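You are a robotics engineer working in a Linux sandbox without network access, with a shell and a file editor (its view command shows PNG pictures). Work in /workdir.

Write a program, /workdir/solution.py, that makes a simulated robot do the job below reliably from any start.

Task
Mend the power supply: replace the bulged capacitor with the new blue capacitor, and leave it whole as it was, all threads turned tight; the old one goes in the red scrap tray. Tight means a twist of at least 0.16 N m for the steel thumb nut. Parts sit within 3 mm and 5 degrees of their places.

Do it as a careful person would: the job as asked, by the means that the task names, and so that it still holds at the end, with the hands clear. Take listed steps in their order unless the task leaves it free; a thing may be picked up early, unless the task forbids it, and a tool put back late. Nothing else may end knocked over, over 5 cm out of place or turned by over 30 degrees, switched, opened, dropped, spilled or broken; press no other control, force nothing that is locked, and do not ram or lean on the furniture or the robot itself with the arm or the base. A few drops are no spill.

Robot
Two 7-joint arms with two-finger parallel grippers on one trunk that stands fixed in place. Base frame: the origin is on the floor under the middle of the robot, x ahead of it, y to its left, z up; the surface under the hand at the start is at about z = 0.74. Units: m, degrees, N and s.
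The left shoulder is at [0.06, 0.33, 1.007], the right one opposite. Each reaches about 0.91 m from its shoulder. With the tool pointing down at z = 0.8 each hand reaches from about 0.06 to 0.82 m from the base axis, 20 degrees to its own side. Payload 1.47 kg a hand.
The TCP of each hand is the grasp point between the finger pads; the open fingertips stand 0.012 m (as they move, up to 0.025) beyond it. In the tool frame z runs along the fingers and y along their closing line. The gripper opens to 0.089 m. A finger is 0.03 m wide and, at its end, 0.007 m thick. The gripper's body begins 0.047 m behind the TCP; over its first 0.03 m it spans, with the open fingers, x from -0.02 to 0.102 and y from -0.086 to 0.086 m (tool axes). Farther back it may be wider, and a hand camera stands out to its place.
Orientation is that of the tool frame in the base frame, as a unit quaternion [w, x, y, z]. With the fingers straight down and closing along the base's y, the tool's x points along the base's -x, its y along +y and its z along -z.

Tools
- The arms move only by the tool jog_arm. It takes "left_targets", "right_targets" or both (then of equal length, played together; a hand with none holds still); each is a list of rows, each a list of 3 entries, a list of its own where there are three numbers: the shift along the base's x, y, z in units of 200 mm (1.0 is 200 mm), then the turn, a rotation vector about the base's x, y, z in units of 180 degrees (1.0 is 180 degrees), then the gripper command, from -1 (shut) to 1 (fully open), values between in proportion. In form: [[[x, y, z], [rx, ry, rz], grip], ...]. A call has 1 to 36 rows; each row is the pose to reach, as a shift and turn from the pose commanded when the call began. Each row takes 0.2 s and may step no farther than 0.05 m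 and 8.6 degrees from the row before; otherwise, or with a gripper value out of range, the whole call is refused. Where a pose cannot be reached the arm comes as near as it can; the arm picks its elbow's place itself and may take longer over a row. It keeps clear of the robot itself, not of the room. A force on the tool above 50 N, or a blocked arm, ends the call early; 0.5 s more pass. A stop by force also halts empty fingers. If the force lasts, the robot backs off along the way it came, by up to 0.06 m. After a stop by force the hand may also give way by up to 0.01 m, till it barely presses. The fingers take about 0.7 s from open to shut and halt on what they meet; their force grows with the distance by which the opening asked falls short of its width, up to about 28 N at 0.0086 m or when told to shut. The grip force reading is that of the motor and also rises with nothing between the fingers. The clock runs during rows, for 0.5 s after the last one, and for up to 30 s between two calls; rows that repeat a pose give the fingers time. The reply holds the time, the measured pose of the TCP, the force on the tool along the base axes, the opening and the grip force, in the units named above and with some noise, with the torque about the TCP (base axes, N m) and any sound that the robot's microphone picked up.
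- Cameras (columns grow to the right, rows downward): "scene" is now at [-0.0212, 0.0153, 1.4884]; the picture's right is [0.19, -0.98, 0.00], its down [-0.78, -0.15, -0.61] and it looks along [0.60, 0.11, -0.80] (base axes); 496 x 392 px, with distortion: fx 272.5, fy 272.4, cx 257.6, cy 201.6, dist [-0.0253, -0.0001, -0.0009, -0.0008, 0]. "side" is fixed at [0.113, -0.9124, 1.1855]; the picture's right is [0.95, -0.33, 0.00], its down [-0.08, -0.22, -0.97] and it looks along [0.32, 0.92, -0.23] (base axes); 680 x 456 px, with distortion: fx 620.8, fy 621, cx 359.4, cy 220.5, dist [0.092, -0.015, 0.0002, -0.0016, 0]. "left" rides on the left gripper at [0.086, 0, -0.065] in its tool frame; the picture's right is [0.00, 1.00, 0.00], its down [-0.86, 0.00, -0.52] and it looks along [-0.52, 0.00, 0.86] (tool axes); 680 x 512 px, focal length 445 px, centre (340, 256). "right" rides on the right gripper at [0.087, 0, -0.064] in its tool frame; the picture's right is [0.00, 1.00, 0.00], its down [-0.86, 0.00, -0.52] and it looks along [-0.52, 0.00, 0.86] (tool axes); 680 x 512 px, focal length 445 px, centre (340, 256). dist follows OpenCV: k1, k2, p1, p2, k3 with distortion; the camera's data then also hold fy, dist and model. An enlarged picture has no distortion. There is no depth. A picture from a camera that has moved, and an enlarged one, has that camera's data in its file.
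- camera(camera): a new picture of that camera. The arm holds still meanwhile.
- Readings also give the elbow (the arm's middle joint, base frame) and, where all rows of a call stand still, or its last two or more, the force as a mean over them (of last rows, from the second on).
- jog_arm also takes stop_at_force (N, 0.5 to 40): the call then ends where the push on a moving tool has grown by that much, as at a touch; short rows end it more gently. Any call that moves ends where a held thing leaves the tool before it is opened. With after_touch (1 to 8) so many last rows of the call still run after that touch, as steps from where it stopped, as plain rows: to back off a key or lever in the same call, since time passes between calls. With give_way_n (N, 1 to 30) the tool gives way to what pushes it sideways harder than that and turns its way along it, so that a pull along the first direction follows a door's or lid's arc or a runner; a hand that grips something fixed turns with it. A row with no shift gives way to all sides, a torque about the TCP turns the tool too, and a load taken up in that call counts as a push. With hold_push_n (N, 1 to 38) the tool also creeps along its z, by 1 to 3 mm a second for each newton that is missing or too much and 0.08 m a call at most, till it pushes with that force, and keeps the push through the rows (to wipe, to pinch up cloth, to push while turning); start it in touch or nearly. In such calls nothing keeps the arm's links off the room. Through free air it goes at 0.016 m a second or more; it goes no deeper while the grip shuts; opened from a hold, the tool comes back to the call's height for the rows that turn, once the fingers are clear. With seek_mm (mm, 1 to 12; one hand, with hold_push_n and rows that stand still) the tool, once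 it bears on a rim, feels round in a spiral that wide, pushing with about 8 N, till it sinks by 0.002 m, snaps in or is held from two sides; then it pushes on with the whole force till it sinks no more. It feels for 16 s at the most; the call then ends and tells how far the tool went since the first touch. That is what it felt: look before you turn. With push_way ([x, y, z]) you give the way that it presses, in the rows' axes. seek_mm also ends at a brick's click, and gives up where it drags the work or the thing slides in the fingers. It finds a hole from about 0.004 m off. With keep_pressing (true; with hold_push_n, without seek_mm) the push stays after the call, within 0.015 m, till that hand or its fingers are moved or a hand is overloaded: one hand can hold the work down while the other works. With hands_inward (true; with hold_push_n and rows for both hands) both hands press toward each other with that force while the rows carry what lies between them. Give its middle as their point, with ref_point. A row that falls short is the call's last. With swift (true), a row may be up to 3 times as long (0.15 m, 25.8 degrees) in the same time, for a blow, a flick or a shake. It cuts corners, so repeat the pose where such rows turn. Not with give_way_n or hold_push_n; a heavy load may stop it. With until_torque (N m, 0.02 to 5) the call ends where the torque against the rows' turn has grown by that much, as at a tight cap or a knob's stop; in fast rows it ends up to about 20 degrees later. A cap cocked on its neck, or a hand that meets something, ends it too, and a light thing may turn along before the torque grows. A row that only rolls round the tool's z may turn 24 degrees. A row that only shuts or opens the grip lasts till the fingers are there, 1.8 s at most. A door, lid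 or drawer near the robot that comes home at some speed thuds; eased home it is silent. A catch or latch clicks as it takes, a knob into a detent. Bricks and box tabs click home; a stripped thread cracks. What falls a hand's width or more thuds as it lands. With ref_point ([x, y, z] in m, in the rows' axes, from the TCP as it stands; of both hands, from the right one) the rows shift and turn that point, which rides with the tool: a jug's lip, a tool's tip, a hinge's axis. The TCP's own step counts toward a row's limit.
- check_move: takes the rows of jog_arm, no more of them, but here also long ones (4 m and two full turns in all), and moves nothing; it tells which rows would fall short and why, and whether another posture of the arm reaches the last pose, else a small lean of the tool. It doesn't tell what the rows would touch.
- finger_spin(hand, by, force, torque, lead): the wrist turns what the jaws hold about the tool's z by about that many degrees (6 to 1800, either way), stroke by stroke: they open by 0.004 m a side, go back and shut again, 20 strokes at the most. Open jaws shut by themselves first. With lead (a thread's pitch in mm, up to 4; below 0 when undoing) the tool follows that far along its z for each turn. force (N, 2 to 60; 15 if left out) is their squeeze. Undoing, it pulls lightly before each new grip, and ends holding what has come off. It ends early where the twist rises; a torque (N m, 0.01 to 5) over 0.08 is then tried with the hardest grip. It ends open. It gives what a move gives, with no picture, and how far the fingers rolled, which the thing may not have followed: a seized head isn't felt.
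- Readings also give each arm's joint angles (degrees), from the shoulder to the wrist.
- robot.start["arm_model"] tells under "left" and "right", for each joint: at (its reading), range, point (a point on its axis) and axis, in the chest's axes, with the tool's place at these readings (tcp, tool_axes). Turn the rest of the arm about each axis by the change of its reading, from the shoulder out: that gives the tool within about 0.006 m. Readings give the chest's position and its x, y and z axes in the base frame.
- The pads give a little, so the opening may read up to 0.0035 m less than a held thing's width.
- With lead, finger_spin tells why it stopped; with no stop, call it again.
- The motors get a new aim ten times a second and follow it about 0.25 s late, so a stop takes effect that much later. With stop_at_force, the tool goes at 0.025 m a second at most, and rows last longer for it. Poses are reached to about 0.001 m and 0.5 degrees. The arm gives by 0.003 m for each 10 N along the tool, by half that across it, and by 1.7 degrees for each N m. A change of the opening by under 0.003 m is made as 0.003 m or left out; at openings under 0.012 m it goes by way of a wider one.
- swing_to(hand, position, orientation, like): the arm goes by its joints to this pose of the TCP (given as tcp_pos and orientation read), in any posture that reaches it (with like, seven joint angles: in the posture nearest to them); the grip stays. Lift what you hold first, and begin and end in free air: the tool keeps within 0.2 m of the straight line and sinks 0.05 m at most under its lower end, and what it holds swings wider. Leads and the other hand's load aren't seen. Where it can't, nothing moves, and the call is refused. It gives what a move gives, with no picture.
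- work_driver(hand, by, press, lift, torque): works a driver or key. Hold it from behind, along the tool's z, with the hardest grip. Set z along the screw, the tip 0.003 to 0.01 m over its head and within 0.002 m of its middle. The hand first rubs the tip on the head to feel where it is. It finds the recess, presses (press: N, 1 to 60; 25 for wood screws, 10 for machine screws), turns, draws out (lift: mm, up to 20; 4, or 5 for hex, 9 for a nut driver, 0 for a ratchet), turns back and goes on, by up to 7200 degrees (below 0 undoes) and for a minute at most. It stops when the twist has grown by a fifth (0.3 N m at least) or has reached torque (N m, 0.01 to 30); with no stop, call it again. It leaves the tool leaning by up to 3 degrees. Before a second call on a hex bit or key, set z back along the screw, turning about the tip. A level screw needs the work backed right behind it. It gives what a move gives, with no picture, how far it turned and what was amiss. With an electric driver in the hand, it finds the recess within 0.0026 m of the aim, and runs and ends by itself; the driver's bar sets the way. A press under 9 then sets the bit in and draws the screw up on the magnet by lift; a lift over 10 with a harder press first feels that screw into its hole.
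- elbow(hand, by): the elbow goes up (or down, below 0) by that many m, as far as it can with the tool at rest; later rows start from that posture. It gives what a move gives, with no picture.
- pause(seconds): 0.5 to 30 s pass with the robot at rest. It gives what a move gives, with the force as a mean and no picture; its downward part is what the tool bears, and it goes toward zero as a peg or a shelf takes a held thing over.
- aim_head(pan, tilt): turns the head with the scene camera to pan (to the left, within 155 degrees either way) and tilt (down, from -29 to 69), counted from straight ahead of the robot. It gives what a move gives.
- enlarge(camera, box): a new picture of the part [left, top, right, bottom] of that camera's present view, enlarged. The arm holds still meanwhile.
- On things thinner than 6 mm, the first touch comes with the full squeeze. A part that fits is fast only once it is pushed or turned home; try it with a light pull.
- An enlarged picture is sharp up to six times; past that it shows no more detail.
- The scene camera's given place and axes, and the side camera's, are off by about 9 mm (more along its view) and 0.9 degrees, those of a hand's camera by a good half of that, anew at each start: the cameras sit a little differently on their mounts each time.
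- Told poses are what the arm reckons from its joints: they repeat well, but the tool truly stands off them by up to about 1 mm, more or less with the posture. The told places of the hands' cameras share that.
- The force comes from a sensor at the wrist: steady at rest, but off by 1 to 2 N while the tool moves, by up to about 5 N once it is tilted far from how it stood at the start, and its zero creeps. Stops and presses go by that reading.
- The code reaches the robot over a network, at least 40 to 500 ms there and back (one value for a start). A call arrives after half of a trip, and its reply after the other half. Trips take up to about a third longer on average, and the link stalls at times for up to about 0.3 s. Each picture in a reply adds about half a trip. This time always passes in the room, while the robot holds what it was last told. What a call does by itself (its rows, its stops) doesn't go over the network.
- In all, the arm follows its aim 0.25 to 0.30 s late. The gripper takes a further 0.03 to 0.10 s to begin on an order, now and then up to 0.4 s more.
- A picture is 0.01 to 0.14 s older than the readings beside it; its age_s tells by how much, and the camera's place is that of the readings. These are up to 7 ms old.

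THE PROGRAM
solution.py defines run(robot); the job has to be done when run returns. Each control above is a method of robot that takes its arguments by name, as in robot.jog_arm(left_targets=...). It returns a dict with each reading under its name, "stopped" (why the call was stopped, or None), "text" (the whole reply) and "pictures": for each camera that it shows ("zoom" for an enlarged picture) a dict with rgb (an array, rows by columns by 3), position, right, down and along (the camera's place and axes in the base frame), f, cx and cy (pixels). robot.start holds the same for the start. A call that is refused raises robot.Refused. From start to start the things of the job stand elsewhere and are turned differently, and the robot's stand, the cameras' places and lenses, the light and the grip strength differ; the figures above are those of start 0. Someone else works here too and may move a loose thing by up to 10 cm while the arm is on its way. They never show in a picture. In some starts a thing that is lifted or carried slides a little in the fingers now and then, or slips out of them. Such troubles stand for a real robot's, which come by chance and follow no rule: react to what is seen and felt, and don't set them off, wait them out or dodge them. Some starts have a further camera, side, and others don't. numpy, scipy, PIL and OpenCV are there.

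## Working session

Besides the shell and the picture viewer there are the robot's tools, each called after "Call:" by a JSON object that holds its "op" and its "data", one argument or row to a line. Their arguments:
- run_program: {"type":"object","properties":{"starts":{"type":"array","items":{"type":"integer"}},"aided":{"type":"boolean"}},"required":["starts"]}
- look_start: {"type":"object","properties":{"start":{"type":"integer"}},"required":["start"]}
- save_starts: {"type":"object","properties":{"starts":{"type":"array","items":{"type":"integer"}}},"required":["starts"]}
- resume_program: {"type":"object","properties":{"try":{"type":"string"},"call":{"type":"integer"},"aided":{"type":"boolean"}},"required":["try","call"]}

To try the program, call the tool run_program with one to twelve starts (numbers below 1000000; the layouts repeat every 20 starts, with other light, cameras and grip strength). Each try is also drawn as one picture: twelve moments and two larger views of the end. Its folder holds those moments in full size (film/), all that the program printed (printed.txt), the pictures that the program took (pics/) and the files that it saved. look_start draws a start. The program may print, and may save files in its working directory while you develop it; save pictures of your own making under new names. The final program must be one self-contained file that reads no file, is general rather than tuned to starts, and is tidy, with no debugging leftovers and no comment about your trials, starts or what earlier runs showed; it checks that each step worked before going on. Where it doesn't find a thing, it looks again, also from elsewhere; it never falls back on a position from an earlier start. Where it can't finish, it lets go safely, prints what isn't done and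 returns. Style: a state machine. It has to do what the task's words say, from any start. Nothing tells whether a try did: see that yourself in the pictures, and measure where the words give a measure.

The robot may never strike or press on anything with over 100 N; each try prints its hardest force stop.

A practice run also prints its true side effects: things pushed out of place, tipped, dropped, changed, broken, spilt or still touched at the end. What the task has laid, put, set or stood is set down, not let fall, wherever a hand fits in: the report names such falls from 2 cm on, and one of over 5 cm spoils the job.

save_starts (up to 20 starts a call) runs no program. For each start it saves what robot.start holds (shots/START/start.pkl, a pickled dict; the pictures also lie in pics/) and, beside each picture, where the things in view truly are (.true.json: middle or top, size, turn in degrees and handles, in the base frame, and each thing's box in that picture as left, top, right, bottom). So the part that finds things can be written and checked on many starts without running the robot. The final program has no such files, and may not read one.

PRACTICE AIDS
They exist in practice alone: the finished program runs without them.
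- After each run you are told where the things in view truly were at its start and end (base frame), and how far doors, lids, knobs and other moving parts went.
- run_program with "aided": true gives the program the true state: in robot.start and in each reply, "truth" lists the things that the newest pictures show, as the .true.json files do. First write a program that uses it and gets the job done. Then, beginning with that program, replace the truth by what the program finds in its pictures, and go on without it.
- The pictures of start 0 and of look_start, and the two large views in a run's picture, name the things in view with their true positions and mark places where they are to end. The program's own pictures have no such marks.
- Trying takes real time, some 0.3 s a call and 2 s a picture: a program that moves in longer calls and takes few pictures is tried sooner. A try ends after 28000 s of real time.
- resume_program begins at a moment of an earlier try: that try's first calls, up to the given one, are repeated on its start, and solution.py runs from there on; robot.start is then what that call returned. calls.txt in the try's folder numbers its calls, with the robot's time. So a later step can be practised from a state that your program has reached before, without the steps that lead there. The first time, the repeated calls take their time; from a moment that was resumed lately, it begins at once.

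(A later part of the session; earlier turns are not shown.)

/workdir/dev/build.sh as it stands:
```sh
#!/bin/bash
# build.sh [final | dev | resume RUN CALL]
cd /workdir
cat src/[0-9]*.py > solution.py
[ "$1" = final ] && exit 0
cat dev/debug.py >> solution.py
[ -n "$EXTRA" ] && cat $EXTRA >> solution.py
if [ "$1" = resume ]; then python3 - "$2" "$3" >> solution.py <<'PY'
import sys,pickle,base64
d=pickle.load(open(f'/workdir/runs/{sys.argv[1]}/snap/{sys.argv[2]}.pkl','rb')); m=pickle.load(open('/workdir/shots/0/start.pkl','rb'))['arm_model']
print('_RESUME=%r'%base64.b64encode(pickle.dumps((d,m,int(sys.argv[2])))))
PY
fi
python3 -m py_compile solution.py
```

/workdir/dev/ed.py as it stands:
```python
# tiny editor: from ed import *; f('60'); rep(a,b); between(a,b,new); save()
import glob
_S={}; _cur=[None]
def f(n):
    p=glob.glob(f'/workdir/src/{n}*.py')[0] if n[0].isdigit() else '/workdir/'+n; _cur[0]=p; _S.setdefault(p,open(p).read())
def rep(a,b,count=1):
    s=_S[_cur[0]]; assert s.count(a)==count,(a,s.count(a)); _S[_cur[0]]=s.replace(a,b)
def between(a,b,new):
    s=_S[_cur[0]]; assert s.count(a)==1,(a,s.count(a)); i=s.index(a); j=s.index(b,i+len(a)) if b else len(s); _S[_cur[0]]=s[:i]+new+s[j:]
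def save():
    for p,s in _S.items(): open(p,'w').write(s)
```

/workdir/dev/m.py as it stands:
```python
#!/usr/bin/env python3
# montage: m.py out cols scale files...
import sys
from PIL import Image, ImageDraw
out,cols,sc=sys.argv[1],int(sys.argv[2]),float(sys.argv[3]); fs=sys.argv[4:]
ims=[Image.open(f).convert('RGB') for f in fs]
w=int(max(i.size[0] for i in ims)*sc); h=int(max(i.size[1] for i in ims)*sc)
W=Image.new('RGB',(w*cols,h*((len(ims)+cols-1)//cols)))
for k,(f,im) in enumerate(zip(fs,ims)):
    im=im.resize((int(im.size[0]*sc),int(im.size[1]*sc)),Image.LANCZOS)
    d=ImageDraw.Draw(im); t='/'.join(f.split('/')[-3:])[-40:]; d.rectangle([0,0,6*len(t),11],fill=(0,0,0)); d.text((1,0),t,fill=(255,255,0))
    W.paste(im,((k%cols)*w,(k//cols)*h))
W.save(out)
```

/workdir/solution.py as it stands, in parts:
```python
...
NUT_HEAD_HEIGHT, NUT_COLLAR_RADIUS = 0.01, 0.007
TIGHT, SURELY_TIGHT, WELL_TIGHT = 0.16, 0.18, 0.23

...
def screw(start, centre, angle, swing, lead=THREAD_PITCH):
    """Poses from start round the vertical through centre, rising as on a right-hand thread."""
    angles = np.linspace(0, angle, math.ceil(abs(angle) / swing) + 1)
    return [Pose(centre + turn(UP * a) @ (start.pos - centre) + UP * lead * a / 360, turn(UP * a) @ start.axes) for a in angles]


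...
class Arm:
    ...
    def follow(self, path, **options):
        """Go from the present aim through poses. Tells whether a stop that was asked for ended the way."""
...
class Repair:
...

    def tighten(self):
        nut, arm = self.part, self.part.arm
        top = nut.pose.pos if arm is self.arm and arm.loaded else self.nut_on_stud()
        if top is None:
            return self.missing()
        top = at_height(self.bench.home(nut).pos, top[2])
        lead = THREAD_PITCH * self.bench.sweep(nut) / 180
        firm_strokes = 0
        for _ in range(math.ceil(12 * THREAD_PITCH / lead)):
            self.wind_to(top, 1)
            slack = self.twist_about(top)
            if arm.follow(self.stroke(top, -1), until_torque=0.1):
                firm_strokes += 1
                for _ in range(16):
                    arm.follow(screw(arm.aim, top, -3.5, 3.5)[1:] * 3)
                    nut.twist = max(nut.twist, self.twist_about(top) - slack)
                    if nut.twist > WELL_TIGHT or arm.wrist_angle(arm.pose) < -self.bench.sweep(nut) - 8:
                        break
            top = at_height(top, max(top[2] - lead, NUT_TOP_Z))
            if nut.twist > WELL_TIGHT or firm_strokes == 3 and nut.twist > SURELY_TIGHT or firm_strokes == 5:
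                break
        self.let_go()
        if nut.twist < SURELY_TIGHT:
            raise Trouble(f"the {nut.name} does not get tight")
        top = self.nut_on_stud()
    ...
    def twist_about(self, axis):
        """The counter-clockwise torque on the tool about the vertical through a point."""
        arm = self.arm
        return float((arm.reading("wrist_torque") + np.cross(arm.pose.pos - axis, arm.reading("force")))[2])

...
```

Call:
{"op": "resume_program", "data": {
  "try": "051_start33",
  "call": 260,
  "aided": true
}}

```text
start 33: the program ran to its end; ended at 832 s after 192 calls; force stops 0; side effects: ht nut1 is still touched; picture: runs/052_start33/film.png
truly, at the start (base frame, m): green capacitor cover middle [0.495, 0.065, 0.821], turned -90.0 degrees; blue capacitor middle [0.39, 0.004, 0.753], turned -131.0 degrees; steel thumb nut middle [0.495, 0.147, 0.858], turned -90.0 degrees; steel thumb nut middle [0.495, -0.017, 0.858], turned -90.0 degrees; red scrap tray top [0.342, 0.189, 0.744], turned -100.0 degrees; red scrap tray middle [0.342, 0.189, 0.754], turned -100.0 degrees; power supply chassis middle [0.54, 0.065, 0.8], turned -90.0 degrees; small plywood block middle [0.5, -0.14, 0.749], turned -90.0 degrees
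truly, at the end (base frame, m): green capacitor cover middle [0.495, 0.065, 0.821], turned -90.0 degrees; blue capacitor middle [0.495, 0.065, 0.81], turned -90.0 degrees; steel thumb nut middle [0.425, -0.156, 0.747], turned -18.0 degrees; steel thumb nut middle [0.495, -0.017, 0.858], turned 179.0 degrees; bulged capacitor middle [0.342, 0.188, 0.771], turned -90.0 degrees; red scrap tray top [0.342, 0.189, 0.744], turned -100.0 degrees; power supply chassis middle [0.54, 0.065, 0.8], turned -90.0 degrees; small plywood block middle [0.5, -0.14, 0.749], turned -90.0 degrees; red scrap tray middle [0.342, 0.189, 0.754], turned -100.0 degrees; power supply leaflet middle [0.804, -0.048, 0.873], turned -105.0 degrees
```

```bash
cd /workdir; grep "^X" runs/052*/log.txt
```

```text
X pre -74.3 169.0 0.0241 [-0.   -0.04 -0.04 -0.03] [ 1.3  0.4 -0.9]
X in -78.2 165.0 0.0241 [-0.01 -0.01 -0.01 -0.02] [ 0.7  0.3 -1.1]
X in -82.1 161.0 0.0241 [ 0.03 -0.   -0.   -0.  ] [ 0.1  0.  -0.7]
X in -86.3 157.0 0.0241 [-0.02 -0.02 -0.02 -0.03] [ 0.6  0.3 -0.8]
X in -90.0 153.0 0.0241 [ 0.01 -0.   -0.01 -0.01] [ 0.4  0.2 -0.9]
X in -94.3 149.0 0.0241 [ 0.06  0.01 -0.   -0.  ] [ 0.2  0.2 -0.9]
X in -98.2 145.0 0.0241 [ 0.04  0.01 -0.   -0.  ] [ 0.4 -0.1 -1. ]
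X in -102.2 142.0 0.0241 [ 0.05 -0.   -0.01 -0.01] [ 0.1  0.  -1. ]
X in -106.3 138.0 0.0241 [ 0.06  0.03  0.01 -0.  ] [ 0.2  0.3 -1.3]
X in -110.1 134.0 0.0241 [ 0.09  0.02 -0.02  0.01] [ 0.4 -0.2 -1.3]
X in -114.1 130.0 0.0241 [0.08 0.06 0.02 0.01] [ 0.5  0.1 -1.2]
X in -118.0 129.0 0.0238 [ 0.07  0.02  0.01 -0.01] [ 0.3  0.1 -1.1]
X in -122.0 129.0 0.0238 [0.07 0.04 0.02 0.01] [ 0.4 -0.2 -1. ]
X in -126.2 127.0 0.023 [0.09 0.03 0.03 0.04] [ 1.1  0.1 -1.2]
X in -130.3 123.0 0.023 [0.08 0.07 0.02 0.01] [ 0.6  0.2 -1.8]
X in -133.9 120.0 0.023 [0.17 0.11 0.09 0.11] [ 0.3  0.5 -4.2]
X in -138.2 117.0 0.023 [0.21 0.12 0.14 0.12] [-0.3  0.2 -3.2]
X in -141.9 114.0 0.023 [0.24 0.05 0.04 0.08] [-0.2 -0.5 -3.4]
X in -146.0 111.0 0.023 [0.26 0.08 0.11 0.06] [ 1.3  1.1 -5.3]
X in -149.7 108.0 0.023 [ 0.24  0.1   0.07 -0.  ] [ 1.  -0.2 -4.8]
X in -154.1 106.0 0.0238 [0.29 0.21 0.05 0.13] [ 0.8  0.4 -3.7]
X in -158.0 106.0 0.0238 [0.28 0.23 0.15 0.08] [ 0.3  0.1 -4.3]
X in -162.1 106.0 0.0241 [0.22 0.11 0.03 0.13] [-0.1  0.3 -4.4]
X in -165.9 105.0 0.0241 [0.22 0.14 0.05 0.08] [ 0.2 -0.1 -4.4]
X in -170.2 105.0 0.0238 [0.14 0.09 0.12 0.05] [ 0.6  0.9 -5.2]
X in -174.0 105.0 0.0238 [ 0.11  0.02 -0.02  0.04] [ 0.2  0.5 -4.4]
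X in -178.3 105.0 0.023 [ 0.15  0.06  0.01 -0.03] [ 0.5  0.7 -4.8]
X in 177.7 105.0 0.023 [0.24 0.22 0.08 0.07] [ 0.   0.2 -4.1]
X in 174.2 104.0 0.0238 [0.3  0.08 0.13 0.17] [ 1.   1.5 -5.7]
X in 170.0 104.0 0.0238 [0.27 0.14] [ 0.8  0.6 -4.8]
X in 166.0 104.0 0.0241 [0.23 0.06] [-0.8 -0.5 -3.8]
X in 162.2 104.0 0.0241 [0.19 0.07] [-0.4 -0.7 -3.2]
X in 158.0 104.0 0.0238 [0.13 0.05] [-1.2  2.1 -3.9]
X in 154.1 104.0 0.0238 [0.07 0.05] [-0.4  2.9 -4.4]
X in 150.1 104.0 0.023 [0.09 0.04] [ 1.   0.6 -4.4]
X in 146.1 103.0 0.023 [0.21 0.14] [-2.6 -0.6 -2.5]
X in 142.3 103.0 0.0238 [0.28 0.21] [ 0.6  3.4 -5.5]
X in 138.1 103.0 0.0238 [0.22 0.09] [ 0.2 -0.2 -3.4]
X in 134.1 103.0 0.0241 [0.22 0.08] [ 0.5  0.6 -4.5]
X in 129.9 102.0 0.0241 [0.15 0.08] [-0.1 -0.3 -4. ]
X in 125.9 102.0 0.0238 [0.11 0.02] [-0.9 -1.4 -2.9]
X in 121.8 102.0 0.0238 [ 0.04 -0.03] [-1.7 -0.3 -3. ]
X in 118.0 102.0 0.023 [0.12 0.05] [ 1.5  0.3 -5. ]
X in 114.1 102.0 0.023 [0.28 0.22] [-0.6  0.4 -3.6]
X in 110.4 102.0 0.0238 [0.25 0.17] [ 1.3  0.5 -5.4]
X out 113.8 102.0 0.023 [-0.11 -0.01] [ 2.   1.  -5.3]
X out 117.3 102.0 0.023 [-0.21 -0.11] [ 1.9 -1.5 -4.8]
X out 121.6 103.0 0.0238 [-0.34 -0.15] [-0.9 -0.6 -3.1]
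X out 125.6 106.0 0.0238 [-0.35 -0.15] [-1.2 -0.8 -3.1]
X out 129.4 110.0 0.0238 [-0.28 -0.14] [ 0.7  0.2 -3.6]
X out 133.5 114.0 0.0238 [-0.23 -0.06] [ 1.9  2.1 -5.4]
X out 137.5 118.0 0.0238 [-0.12 -0.1 ] [ 1.1  1.3 -4.4]
X out 141.5 122.0 0.0238 [-0.1  0. ] [ 2.5 -1.1 -4.4]
X out 145.6 126.0 0.0238 [-0.12 -0.07] [ 2.4 -2.5 -4.1]
X out 149.6 130.0 0.0238 [-0.08 -0.02] [ 2.  -1.9 -4.3]
X out 153.9 134.0 0.0238 [-0.11 -0.03] [ 1.5 -2.5 -4.1]
X out 157.5 138.0 0.0238 [-0.07 -0.04] [ 1.9 -2.9 -4.2]
X out 161.7 142.0 0.0238 [-0.07 -0.04] [ 1.8 -2.8 -4.2]
X out 165.5 146.0 0.0238 [-0.06 -0.02] [ 3.5 -1.3 -4.5]
X out 169.6 150.0 0.0238 [-0.05 -0.03] [ 4.3 -0.9 -5.1]
X out 173.5 154.0 0.0238 [-0.05 -0.02] [ 3.7 -1.5 -4.8]
X out 177.6 158.0 0.0238 [-0.05 -0.04] [ 3.6 -1.4 -4.9]
X out -178.4 162.0 0.0238 [-0.03 -0.02] [ 4.1 -1.  -5.4]
X out -174.4 166.0 0.0238 [-0.01 -0.04] [ 4.  -1.1 -5.3]
X out -170.1 171.0 0.0238 [-0.04 -0.03] [ 4.3 -1.  -5.3]
X out -166.3 175.0 0.0238 [-0.03 -0.03] [ 3.9  0.  -5.4]
X out -162.4 179.0 0.0238 [-0.04 -0.  ] [ 3.7  0.1 -5.5]
```

```bash
cd /workdir && grep -c heard runs/052*/log.txt; for r in runs/043* runs/051*; do grep -oE "w=0.02[34][0-9]* g=[0-9.]+" $r/log.txt | awk -F'g=' '{s+=$2;n++} END{printf "%.1f ", s/n}'; done; echo
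PYTHONPATH=dev python3 - <<'EOF'
from ed import *
f('60')
rep('''    def tighten(self):
        nut, arm''','''    def tighten(self):
        """Run the nut down, then go on in small steps. Its twist is the second highest reading, as one may be a spike."""
        nut, arm''')
rep('''        firm_strokes = 0
''','''        firm_strokes, twists = 0, [nut.twist] * 2
''')
rep('''                    arm.follow(screw(arm.aim, top, -3.5, 3.5)[1:] * 3)
                    nut.twist = max(nut.twist, self.twist_about(top) - slack)
''','''                    arm.follow(screw(arm.aim, top, -4, 4)[1:] * 2)
                    twists.append(self.twist_about(top) - slack)
                    nut.twist = sorted(twists)[-2]
''')
f('10')
rep('0.16, 0.18, 0.23','0.16, 0.18, 0.22')
save()
EOF
dev/build.sh final; python3 -m py_compile solution.py && grep -n "open(\|pickle\|truth" solution.py
```

```text
0
27.9 27.9 27.9 27.9 28.0 27.9 27.9 27.9 28.0 27.9 27.9 27.9 
```

Call:
{"op": "run_program", "data": {
  "starts": [35,36,37,38,39]
}}

```text
start 35: the program ran to its end; ended at 841 s after 324 calls; force stops 0; side effects: none; picture: runs/053_start35/film.png
truly, at the start (base frame, m): green capacitor cover middle [0.595, 0.015, 0.821], turned -90.0 degrees; blue capacitor middle [0.689, -0.178, 0.753], turned 42.0 degrees; steel thumb nut middle [0.595, 0.097, 0.858], turned -90.0 degrees; steel thumb nut middle [0.595, -0.067, 0.858], turned -90.0 degrees; red scrap tray top [0.431, 0.029, 0.744], turned -114.0 degrees; red scrap tray middle [0.431, 0.029, 0.754], turned -114.0 degrees; small plywood block middle [0.6, -0.19, 0.749], turned -90.0 degrees; power supply chassis middle [0.64, 0.015, 0.8], turned -90.0 degrees
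truly, at the end (base frame, m): green capacitor cover middle [0.595, 0.014, 0.821], turned -90.0 degrees; blue capacitor middle [0.595, 0.015, 0.81], turned -90.0 degrees; steel thumb nut middle [0.595, 0.097, 0.858], turned 51.0 degrees; steel thumb nut middle [0.595, -0.067, 0.858], turned 154.0 degrees; bulged capacitor middle [0.433, 0.027, 0.771], turned -100.0 degrees; red scrap tray top [0.431, 0.029, 0.744], turned -114.0 degrees
The supply is mended: left thumb nut 0.24 N m, right thumb nut 0.23 N m

start 36: the program ran to its end; ended at 1974 s after 543 calls; force stops 0; side effects: ht nut0 on the floor; picture: runs/053_start36/film.png
truly, at the start (base frame, m): green capacitor cover middle [0.545, 0.015, 0.821], turned -90.0 degrees; blue capacitor middle [0.452, -0.068, 0.753], turned -117.0 degrees; steel thumb nut middle [0.545, 0.097, 0.858], turned -90.0 degrees; steel thumb nut middle [0.545, -0.067, 0.858], turned -90.0 degrees; red scrap tray top [0.341, 0.026, 0.744], turned -79.0 degrees; red scrap tray middle [0.341, 0.026, 0.754], turned -79.0 degrees; small plywood block middle [0.55, -0.19, 0.749], turned -90.0 degrees; power supply chassis middle [0.59, 0.015, 0.8], turned -90.0 degrees
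truly, at the end (base frame, m): green capacitor cover middle [0.546, 0.014, 0.821], turned -90.0 degrees; blue capacitor middle [0.545, 0.015, 0.81], turned -90.0 degrees; steel thumb nut middle [0.489, 0.513, 0.007], turned 27.0 degrees; steel thumb nut middle [0.545, -0.067, 0.858], turned -117.0 degrees; bulged capacitor middle [0.34, 0.025, 0.771], turned -100.0 degrees; red scrap tray top [0.341, 0.026, 0.744], turned -79.0 degrees
park: the load left the left hand
drag_out: no hand can get at the left thumb nut
search: the left thumb nut is nowhere to be seen
drag_out: no hand can get at the left thumb nut
search: the left thumb nut is nowhere to be seen
search: the left thumb nut is nowhere to be seen
Not done: the left thumb nut is not in its place; the left thumb nut is not known to be tight

start 37: the program ran to its end; ended at 944 s after 428 calls; force stops 0; side effects: none; picture: runs/053_start37/film.png
truly, at the start (base frame, m): green capacitor cover middle [0.495, 0.165, 0.821], turned -90.0 degrees; blue capacitor middle [0.414, -0.08, 0.753], turned -24.0 degrees; steel thumb nut middle [0.495, 0.247, 0.858], turned -90.0 degrees; steel thumb nut middle [0.495, 0.083, 0.858], turned -90.0 degrees; red scrap tray top [0.304, 0.215, 0.744], turned -94.0 degrees; small plywood block middle [0.5, -0.04, 0.749], turned -90.0 degrees; power supply chassis middle [0.54, 0.165, 0.8], turned -90.0 degrees; red scrap tray middle [0.304, 0.215, 0.754], turned -94.0 degrees; power supply leaflet middle [0.836, 0.106, 0.873], turned -93.0 degrees
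truly, at the end (base frame, m): green capacitor cover middle [0.495, 0.164, 0.821], turned -90.0 degrees; blue capacitor middle [0.494, 0.165, 0.81], turned -90.0 degrees; steel thumb nut middle [0.494, 0.247, 0.858], turned 149.0 degrees; steel thumb nut middle [0.494, 0.083, 0.858], turned 54.0 degrees; bulged capacitor middle [0.306, 0.215, 0.771], turned -90.0 degrees; red scrap tray top [0.304, 0.215, 0.744], turned -94.0 degrees; red scrap tray middle [0.304, 0.215, 0.754], turned -94.0 degrees
put_on: the insulating strip does not go over the studs
put_on: the insulating strip does not go over the studs
The supply is mended: left thumb nut 0.24 N m, right thumb nut 0.24 N m

start 38: the program ran to its end; ended at 1186 s after 416 calls; force stops 0; side effects: none; picture: runs/053_start38/film.png
truly, at the start (base frame, m): green capacitor cover middle [0.495, 0.015, 0.821], turned -90.0 degrees; blue capacitor middle [0.405, -0.192, 0.753], turned -4.0 degrees; steel thumb nut middle [0.495, 0.097, 0.858], turned -90.0 degrees; steel thumb nut middle [0.495, -0.067, 0.858], turned -90.0 degrees; red scrap tray top [0.315, 0.023, 0.744], turned -77.0 degrees; small plywood block middle [0.5, -0.19, 0.749], turned -90.0 degrees; power supply chassis middle [0.54, 0.015, 0.8], turned -90.0 degrees; red scrap tray middle [0.315, 0.023, 0.754], turned -77.0 degrees
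truly, at the end (base frame, m): green capacitor cover middle [0.495, 0.016, 0.821], turned -90.0 degrees; blue capacitor middle [0.495, 0.015, 0.81], turned -90.0 degrees; steel thumb nut middle [0.393, 0.097, 0.747], turned 51.0 degrees; steel thumb nut middle [0.495, -0.067, 0.858], turned 17.0 degrees; bulged capacitor middle [0.317, 0.023, 0.771], turned -100.0 degrees; red scrap tray top [0.315, 0.023, 0.744], turned -77.0 degrees; small plywood block middle [0.5, -0.19, 0.749], turned -90.0 degrees
park: the load left the left hand
park: the load left the right hand
fetch: the load left the left hand
fetch: the left thumb nut does not keep its place
fetch: the left thumb nut does not keep its place
fetch: the left thumb nut does not keep its place
fetch: the left thumb nut does not keep its place
fetch: the left thumb nut does not keep its place
fetch: the left thumb nut does not keep its place
Not done: the left thumb nut is not in its place; the left thumb nut is not known to be tight

start 39: the program ran to its end; ended at 850 s after 338 calls; force stops 0; side effects: none; picture: runs/053_start39/film.png
truly, at the start (base frame, m): green capacitor cover middle [0.495, 0.065, 0.821], turned -90.0 degrees; blue capacitor middle [0.414, -0.103, 0.753], turned 82.0 degrees; steel thumb nut middle [0.495, 0.147, 0.858], turned -90.0 degrees; steel thumb nut middle [0.495, -0.017, 0.858], turned -90.0 degrees; red scrap tray top [0.349, 0.126, 0.744], turned -78.0 degrees; small plywood block middle [0.5, -0.14, 0.749], turned -90.0 degrees; red scrap tray middle [0.349, 0.126, 0.754], turned -78.0 degrees; power supply chassis middle [0.54, 0.065, 0.8], turned -90.0 degrees
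truly, at the end (base frame, m): green capacitor cover middle [0.495, 0.065, 0.821], turned -90.0 degrees; blue capacitor middle [0.495, 0.065, 0.81], turned -90.0 degrees; steel thumb nut middle [0.495, 0.147, 0.858], turned -170.0 degrees; steel thumb nut middle [0.494, -0.017, 0.858], turned -97.0 degrees; bulged capacitor middle [0.348, 0.126, 0.771], turned -90.0 degrees; red scrap tray top [0.349, 0.126, 0.744], turned -78.0 degrees
The supply is mended: left thumb nut 0.25 N m, right thumb nut 0.26 N m
```

```bash
cd /workdir; cp solution.py dev/fallback_053.py; ls runs/053_start38; head -c 1500 runs/053_start38/calls.txt; ls runs/053_start38/pics | wc -l; ls runs/053_start38/pics | tail -8
```

```text
calls.txt
film
film.png
pics
printed.txt
solution.py
1 3.4 s jog_arm
2 7.0 s jog_arm
3 8.3 s elbow
4 8.7 s camera
5 11.9 s enlarge
6 20.9 s jog_arm
7 21.3 s camera
8 25.1 s jog_arm
9 25.5 s camera
10 27.6 s jog_arm
11 28.0 s camera
12 30.8 s jog_arm
13 31.2 s camera
14 33.3 s jog_arm
15 33.7 s camera
16 35.7 s jog_arm
17 36.1 s camera
18 41.7 s jog_arm
19 43.3 s elbow
20 47.7 s jog_arm
21 48.1 s camera
22 52.0 s jog_arm
23 52.4 s camera
24 54.3 s jog_arm
25 54.7 s camera
26 56.7 s jog_arm
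27 57.1 s camera
28 59.3 s jog_arm
29 59.8 s camera
30 61.8 s jog_arm
31 62.2 s camera
32 71.7 s jog_arm
33 73.2 s elbow
34 76.7 s jog_arm
35 77.2 s camera
36 82.4 s jog_arm
37 83.5 s jog_arm
38 84.9 s jog_arm
39 86.5 s jog_arm
40 89.0 s jog_arm
41 93.5 s jog_arm
42 94.8 s jog_arm
43 96.2 s jog_arm
44 98.3 s jog_arm
45 100.3 s jog_arm
46 100.7 s camera
47 105.9 s jog_arm
48 107.9 s jog_arm
49 109.3 s jog_arm
50 110.8 s jog_arm
51 120.3 s jog_arm
52 124.8 s jog_arm
53 126.1 s jog_arm
54 127.5 s jog_arm
55 129.5 s jog_arm
56 133.0 s jog_arm
57 136.3 s jog_arm
58 136.7 s camera
59 139.9 s jog_arm
60 143.5 s jog_arm
61 148.1 s jog_arm
62 152.8 s jog_arm
63 157.4 s jog_arm
64 159.1 s jog_arm
65 160.9 s jog_arm
66 165.1 s jog_arm
67 169.6 s jog_arm
68 174.2 s jog_arm
69 178.8 s jog_arm
70 183.6 s jog_arm
71 188.1 s jog_arm
72 192.8 s jog_arm
73 197.3 s jog_arm
74 202.3 s jog_arm
75 207.1 s jog_arm
76 211.8 s jog_arm
77 216.4 s jog_arm
78 218.1 s jog_arm
79 219.9 s jog_arm
80 224.3 s jog_arm
81 228.8 s jog_arm
82 231.4 s jog_arm
83 235.0 s jog_arm
84176
462_left.json
462_left.png
464_left.json
464_left.png
467_left.json
467_left.png
469_left.json
469_left.png
```

View /workdir/runs/053_start38/film.png

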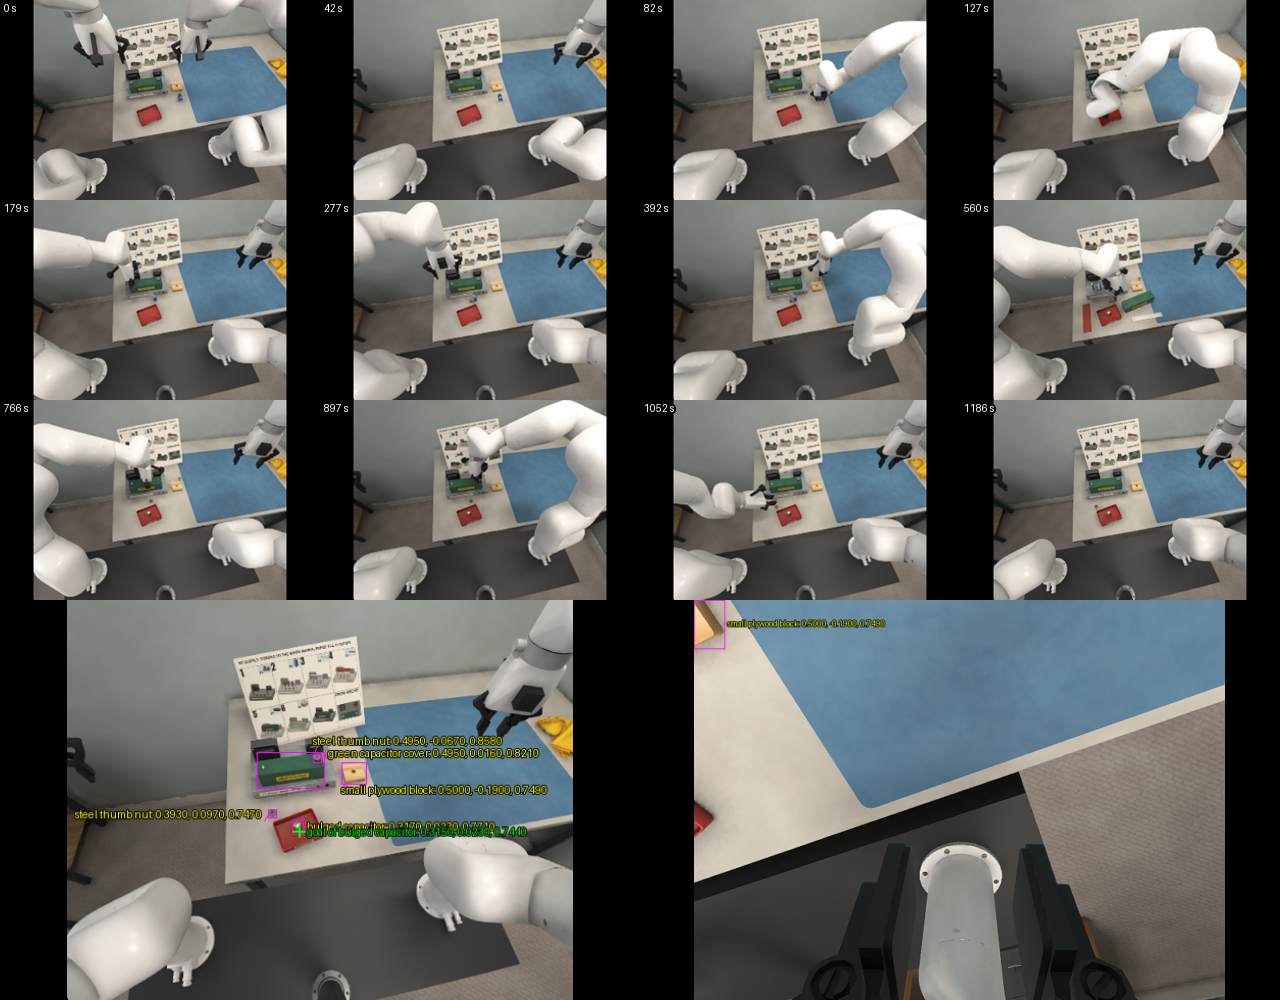

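View /workdir/runs/053_start36/film.png

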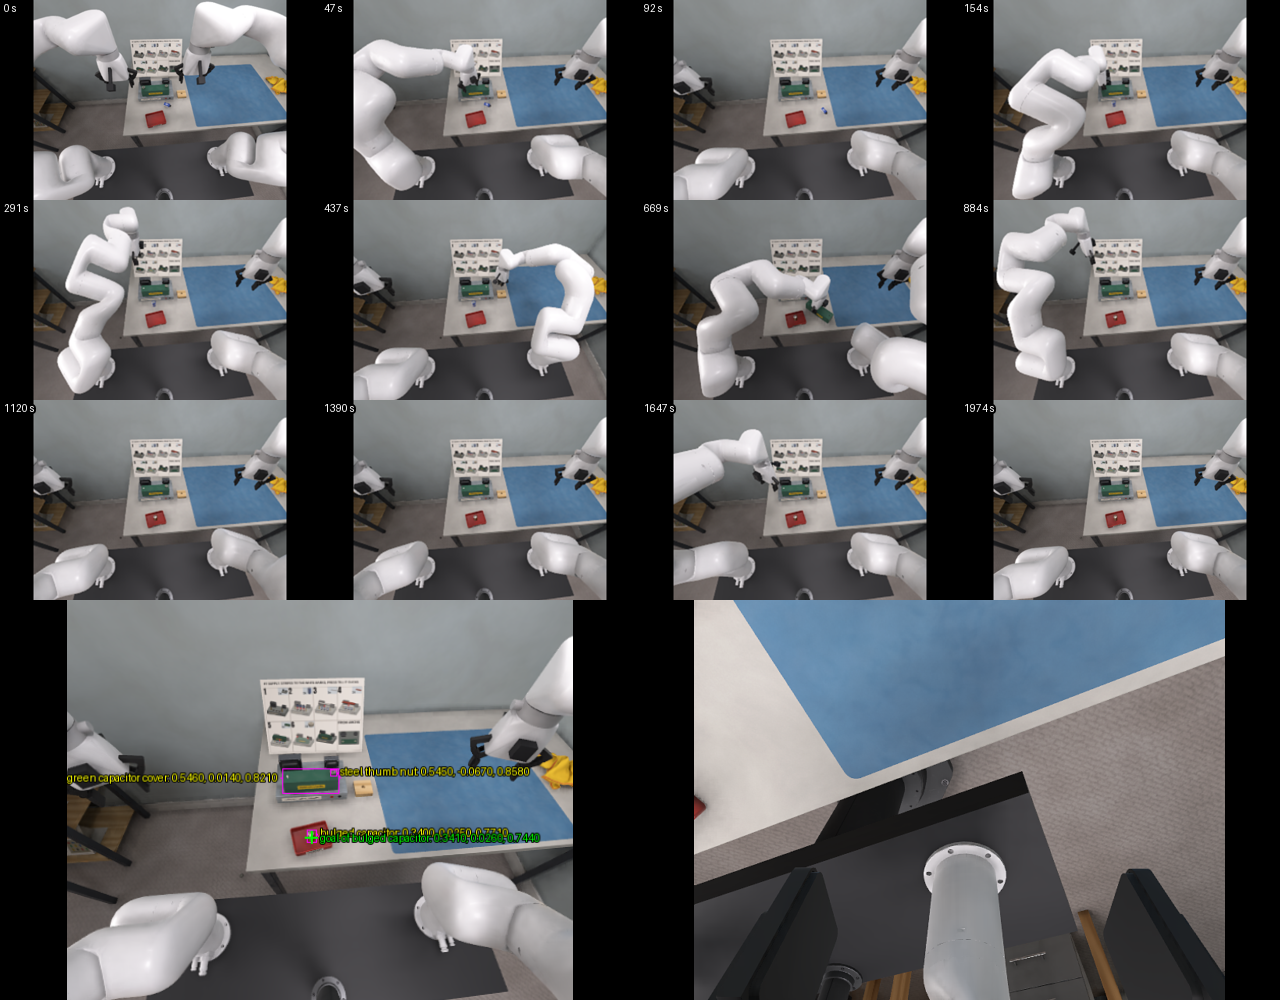

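```bash
cd /workdir && ls runs/053_start38/pics/*.png | tail -42 | xargs -n1 basename | tr '\n' ' '; cat runs/053_start38/pics/469_left.json; python3 dev/m.py dev/v.png 4 0.47 $(ls runs/053_start38/pics/*.png | tail -36 | head -12); cat dev/off.py
```

```text
275_left.png 283_left.png 296_left.png 298_left.png 305_left.png 323_left.png 326_right.png 328_right.png 335_right.png 375_right.png 378_left.png 380_left.png 393_left.png 399_left.png 401_left.png 403_left.png 405_left.png 410_left.png 412_left.png 414_left.png 416_left.png 418_left.png 422_left.png 424_left.png 427_left.png 429_left.png 431_left.png 435_left.png 437_left.png 439_left.png 441_left.png 443_left.png 448_left.png 450_left.png 452_left.png 454_left.png 456_left.png 460_left.png 462_left.png 464_left.png 467_left.png 469_left.png {"position": [0.3162, 0.0625, 0.8963], "right": [-0.4224, 0.9064, -0.0009], "down": [0.7775, 0.3627, 0.5138], "along": [0.4661, 0.2163, -0.8579], "f": 445.0, "cx": 340.0, "cy": 256.0, "age_s": 0.019}# offline helpers
import sys,glob,json,pickle,os,time
import numpy as np, cv2
_src=''.join(open(f).read() for f in sorted(glob.glob('/workdir/src/[0-9]*.py')))
exec(compile(_src,'sol','exec'),globals())
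np.set_printoptions(precision=4,suppress=True,linewidth=170)
def recs(run):
    R=[]
    with open(f'{run}/rec.pkl','rb') as f:
        while True:
            try: R.append(pickle.load(f))
            except EOFError: break
    return R
def pics(run):
    "list of (call number, camera, data, reply)"
    out=[]; last=None
    files=[f for f in sorted(glob.glob(f'{run}/pics/*.png')) if not os.path.basename(f).startswith('000')]
    R=recs(run); total=sum(len(r['pictures']) for _,_,r in R); files=files[max(len(files)-total,0):]
    for i,(n,kw,r) in enumerate(R):
        if 'left_tcp_pos' in r: last=r
        for c,p in r['pictures'].items():
            f=files[len(out):len(out)+1]; assert not f or f[0].endswith(c+'.png')
            if f:
                p=dict(p); p['rgb']=cv2.imread(f[0])[...,::-1]; out.append((i+1,c,p,dict(last,truth=r.get('truth'))))
    return out
def toolpose(r,side): return Pose(np.array(r[side+'_tcp_pos']),Rotation.from_quat(np.roll(r[side+'_orientation'],-1)).as_matrix())
def mkpic(c,p,r,mount=np.zeros(6)):
    if c in('left','right'):
        T=toolpose(r,c); w=r[c+'_gripper_width']
        return Picture(p,mount,[T.outer(finger_points(w,s)) for s in(1,-1)])
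    return Picture(p,mount)
def draw(pic,items,crop=None,scale=1,text=''):
    im=np.ascontiguousarray(pic.data['rgb']).copy()
    im=(im*(0.6+0.4*pic.clear[...,None])).astype(np.uint8)
    o=np.zeros(2)
    if crop is not None:
        c=pic.project(crop[0]); h=crop[1]; o=np.round(c-h)
        im=cv2.warpAffine(im,np.float32([[1,0,-o[0]],[0,1,-o[1]]]),(2*h,2*h))
    im=cv2.resize(im,None,fx=scale,fy=scale,interpolation=cv2.INTER_CUBIC)
    for sh,pose in items:
        pts,_=sh.edges(pose,pic.eye,0.002)
        for u,v in (pic.project(pose.outer(pts))-o+0.5)*scale-0.5:
            if abs(u)<5000 and abs(v)<5000: cv2.circle(im,(int(u*16),int(v*16)),12,(255,0,255),-1,cv2.LINE_AA,4)
    cv2.putText(im,text,(2,12),0,0.42,(0,0,0),3); cv2.putText(im,text,(2,12),0,0.42,(255,255,0),1)
    return im
def sheet(ims,cols,out='/workdir/dev/v.png'):
    h=max(i.shape[0] for i in ims); w=max(i.shape[1] for i in ims); rows=(len(ims)+cols-1)//cols
    S=np.zeros((rows*h,cols*w,3),np.uint8)
    for k,i in enumerate(ims): S[k//cols*h:k//cols*h+i.shape[0],k%cols*w:k%cols*w+i.shape[1]]=i
    cv2.imwrite(out,S[...,::-1])
def tr(r,key): return [x for x in (r.get('truth') or []) if key in x['name'] and 'centre' in x]
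def mounts(run):
    f=sorted(glob.glob(f'{run}/snap/*.pkl'),key=lambda s:int(os.path.basename(s)[:-4]))
    d=pickle.load(open(f[-1],'rb')); return {'left':d['arms'][0][1],'right':d['arms'][1][1]},d
def offset(run):
    return int([l for l in open(f'{run}/log.txt') if l.startswith('  ') and l.split()[0].isdigit()][0].split()[0])-1
def cpics(run):
    M,_=mounts(run); o=offset(run)
    return {n+o:(mkpic(c,p,r,M.get(c,np.zeros(6))),r,c) for n,c,p,r in pics(run)}
```

View /workdir/dev/v.png

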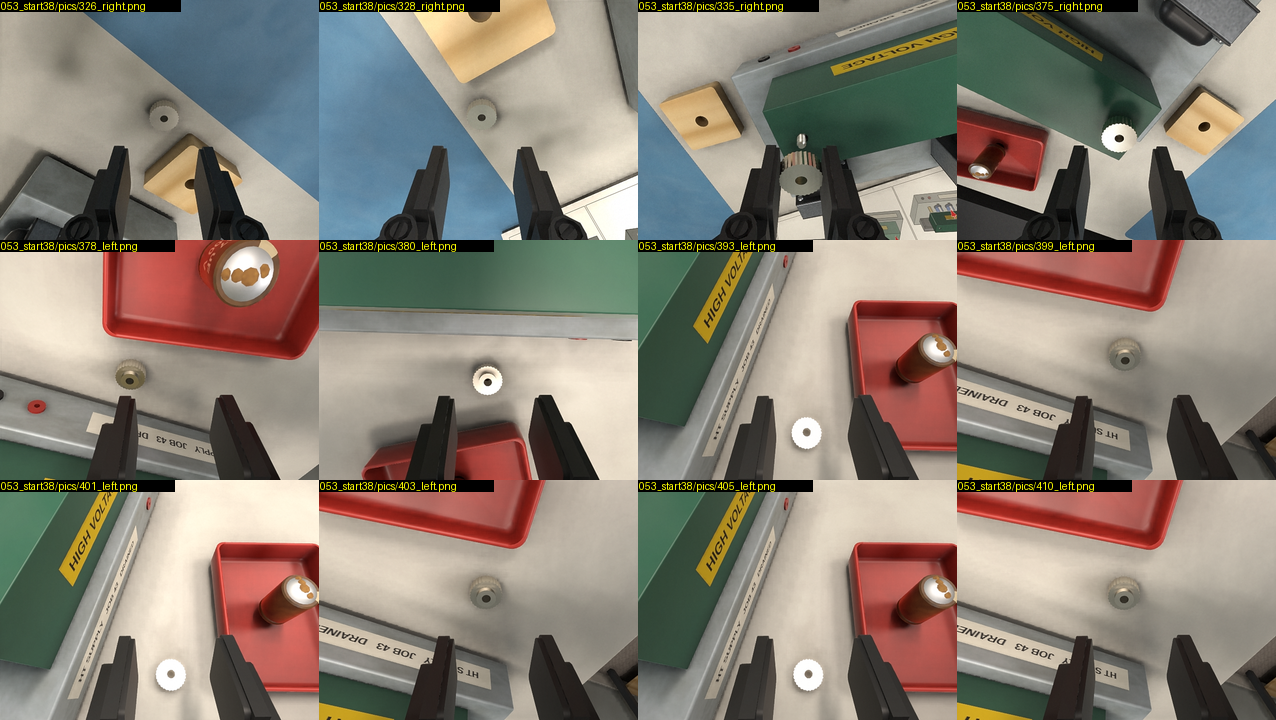

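```bash
cd /workdir && ls runs/053_start36/pics/*.png | head -44 | xargs -n1 basename | tr '\n' ' '; sed -n 55,95p runs/053_start36/calls.txt | tr '\n' ';'; echo; for p in 021 022 02[3-9] 03[0-6] 043 051; do python3 dev/slides.py $p 2>/dev/null | grep -E "SLIP|start" ; done | tr '\n' ' ' | sed 's/ \(0[0-9][0-9]_\)/\n\1/g' | grep SLIP | cut -c1-220
```

```text
000_left.png 000_right.png 000_scene.png 000_side.png 004_scene.png 005_zoom.png 008_right.png 010_right.png 013_right.png 015_right.png 017_right.png 020_right.png 025_left.png 028_left.png 030_left.png 032_left.png 035_left.png 037_left.png 042_right.png 045_right.png 061_left.png 077_left.png 113_left.png 115_left.png 118_left.png 120_left.png 123_left.png 125_left.png 128_left.png 132_right.png 134_right.png 167_left.png 178_left.png 189_left.png 200_left.png 207_left.png 214_left.png 216_left.png 223_left.png 238_left.png 240_left.png 248_left.png 255_left.png 258_left.png 55 118.5 s jog_arm;56 119.7 s jog_arm;57 120.8 s jog_arm;58 122.6 s jog_arm;59 125.9 s jog_arm;60 126.2 s camera;61 128.9 s jog_arm;62 132.4 s jog_arm;63 136.8 s jog_arm;64 141.2 s jog_arm;65 145.5 s jog_arm;66 149.9 s jog_arm;67 154.4 s jog_arm;68 158.4 s jog_arm;69 162.9 s jog_arm;70 167.3 s jog_arm;71 171.7 s jog_arm;72 176.1 s jog_arm;73 180.5 s jog_arm;74 184.8 s jog_arm;75 189.2 s jog_arm;76 193.6 s jog_arm;77 198.1 s jog_arm;78 202.7 s jog_arm;79 207.1 s jog_arm;80 209.4 s jog_arm;81 215.1 s jog_arm;82 216.2 s jog_arm;83 217.4 s jog_arm;84 219.2 s jog_arm;85 220.6 s jog_arm;86 220.8 s camera;87 223.2 s jog_arm;88 223.4 s camera;89 254.6 s jog_arm;90 254.8 s camera;91 257.0 s jog_arm;92 257.2 s camera;93 290.6 s jog_arm;94 290.8 s camera;95 294.6 s jog_arm;
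021_start0   265 SLIP start_nut left thumb nut  row 3/35
021_start5   117 SLIP park insulating strip  row 11/14   227 SLIP fetch insulating strip  row 4/4
021_start6   135 SLIP scrap_old bulged capacitor  row 4/12
022_start2   169 SLIP park insulating strip  row 5/13   215 SLIP park clamp bar  row 6/18
028_start2   250 SLIP put_on clamp bar  row 4/13   316 slide start_nut right thumb nut  [-2.5 -1.6 -2.2] tilt 20->19   321 slide start_nut right thumb nut  [2.8 0.7 1.9] tilt 18->18   328 slide start_nut right thumb nut 
032_start10   51 SLIP park new capacitor  row 7/19   254 SLIP fetch insulating strip  row 4/4   287 SLIP put_on cover  row 1/11
032_start12   308 SLIP park insulating strip  row 4/4
032_start6   97 SLIP park right thumb nut  row 18/29
032_start9   240 SLIP start_nut right thumb nut  row 10/15
033_start9   215 SLIP put_on clamp bar  row 18/35   330 slide start_nut left thumb nut  [ 0.7 -0.1  2.2] tilt 0->0
034_start16   76 SLIP park left thumb nut  row 7/36
034_start17   215 SLIP put_on insulating strip  row 1/22
034_start18   121 SLIP lift_off cover  row 10/10   216 SLIP put_on insulating strip  row 18/21   257 SLIP fetch insulating strip  row 3/3
034_start6   191 SLIP fetch insulating strip  row 3/3
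035_start15   254 SLIP recover right thumb nut  row 1/1
043_start25   132 SLIP lift_off cover  row 10/10   213 SLIP put_on clamp bar  row 20/25
051_start32   122 SLIP park right thumb nut  row 6/18   258 SLIP park right thumb nut  row 19/29
```

```bash
cd /workdir && cd runs/053_start36/pics && python3 ../../../dev/m.py ../../../dev/v.png 3 0.62 077_left.png 113_left.png 115_left.png 118_left.png 120_left.png 123_left.png; for f in 077 113 115 118 120; do cat ${f}_left.json | cut -c1-140; echo; done
```

```text
{"position": [0.6238, 0.0587, 0.9777], "right": [-0.4337, -0.9011, 0.0044], "down": [-0.7727, 0.3744, 0.5125], "along": [-0.4635, 0.2188, -0

{"position": [0.6063, 0.081, 1.0745], "right": [-0.006, -1.0, -0.0001], "down": [-0.8551, 0.0051, 0.5185], "along": [-0.5185, 0.0032, -0.855

{"position": [0.483, -0.0403, 1.0749], "right": [-1.0, 0.0103, 0.0017], "down": [0.0097, 0.8561, 0.5168], "along": [0.0039, 0.5168, -0.8561]

{"position": [0.6261, 0.0833, 1.0749], "right": [0.0101, -0.9999, 0.0032], "down": [-0.8567, -0.007, 0.5158], "along": [-0.5157, -0.008, -0.

{"position": [0.5057, -0.0403, 1.0753], "right": [-0.9999, -0.0136, -0.0003], "down": [-0.0118, 0.8578, 0.5139], "along": [-0.0068, 0.5138, 
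```

View /workdir/dev/v.png

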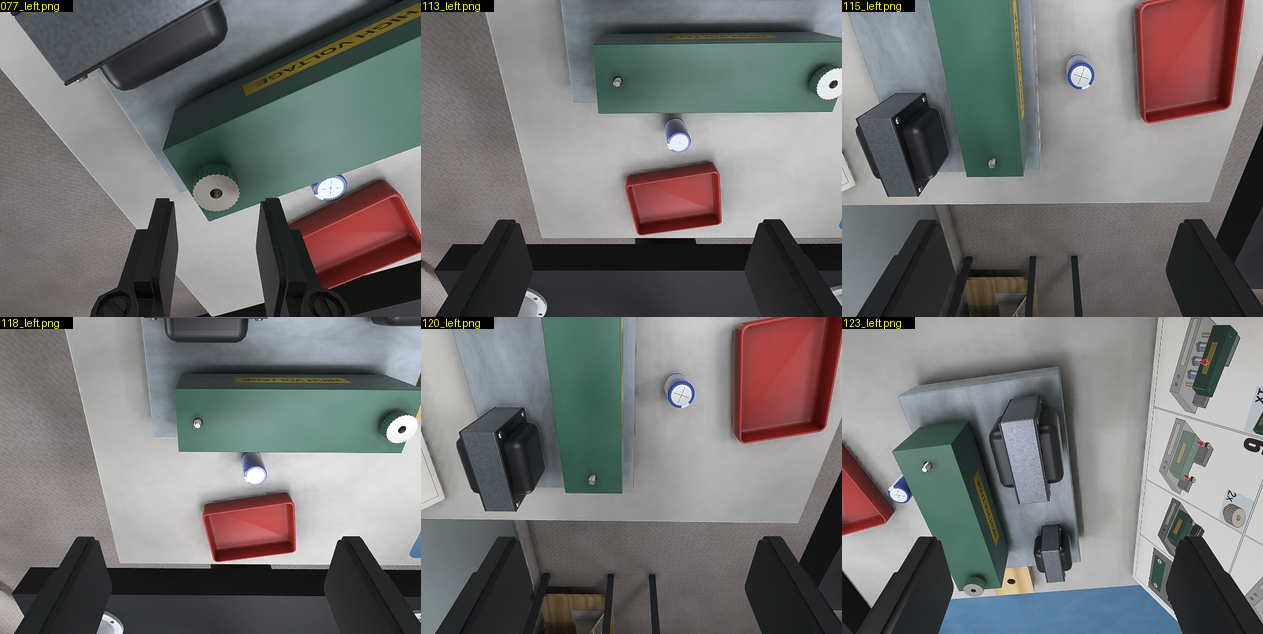

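```bash
cd /workdir && ls runs/053_start37/pics/*.png | xargs -n1 basename | sed 's/.png//' | tr '\n' ' '; echo; grep -n camera runs/053_start37/calls.txt | awk '{printf "%s(%s) ",$1,$2}' | sed 's/[0-9]*://g'
```

```text
000_left 000_right 000_scene 000_side 004_scene 005_zoom 008_right 011_right 014_right 016_right 018_right 020_right 026_left 029_left 031_left 034_left 036_left 038_left 045_right 066_left 107_left 140_left 152_left 163_left 174_left 181_left 189_left 191_left 198_left 212_left 214_left 216_left 218_left 221_left 228_left 236_left 238_left 245_left 295_left 302_left 351_left 359_left 366_left 368_left 375_left 382_left 384_left 391_left 428_left 430_left 438_left 478_left 480_left 
3(6.0) 6(16.5) 9(20.8) 11(22.6) 13(24.3) 15(25.9) 17(27.5) 21(37.6) 23(41.1) 25(42.7) 27(44.3) 29(46.0) 31(47.5) 36(63.4) 52(97.0) 81(199.6) 108(305.0) 118(329.8) 128(354.8) 138(379.2) 144(393.9) 152(406.1) 154(409.2) 160(424.1) 173(441.4) 175(444.3) 177(448.0) 179(450.1) 181(461.1) 188(477.1) 195(489.3) 197(492.8) 204(508.1) 251(579.6) 258(595.1) 305(666.9) 312(682.4) 319(694.0) 321(696.4) 327(710.6) 334(723.7) 336(726.8) 343(744.3) 378(829.3) 380(832.1) 387(850.6) 425(939.7) 427(941.9) 
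```

```bash
cd /workdir && cd runs/053_start37/pics && python3 ../../../dev/m.py ../../../dev/v.png 3 0.62 221_left.png 228_left.png 236_left.png 238_left.png 245_left.png 295_left.png 302_left.png 351_left.png 359_left.png
```

```text
(no output)
```

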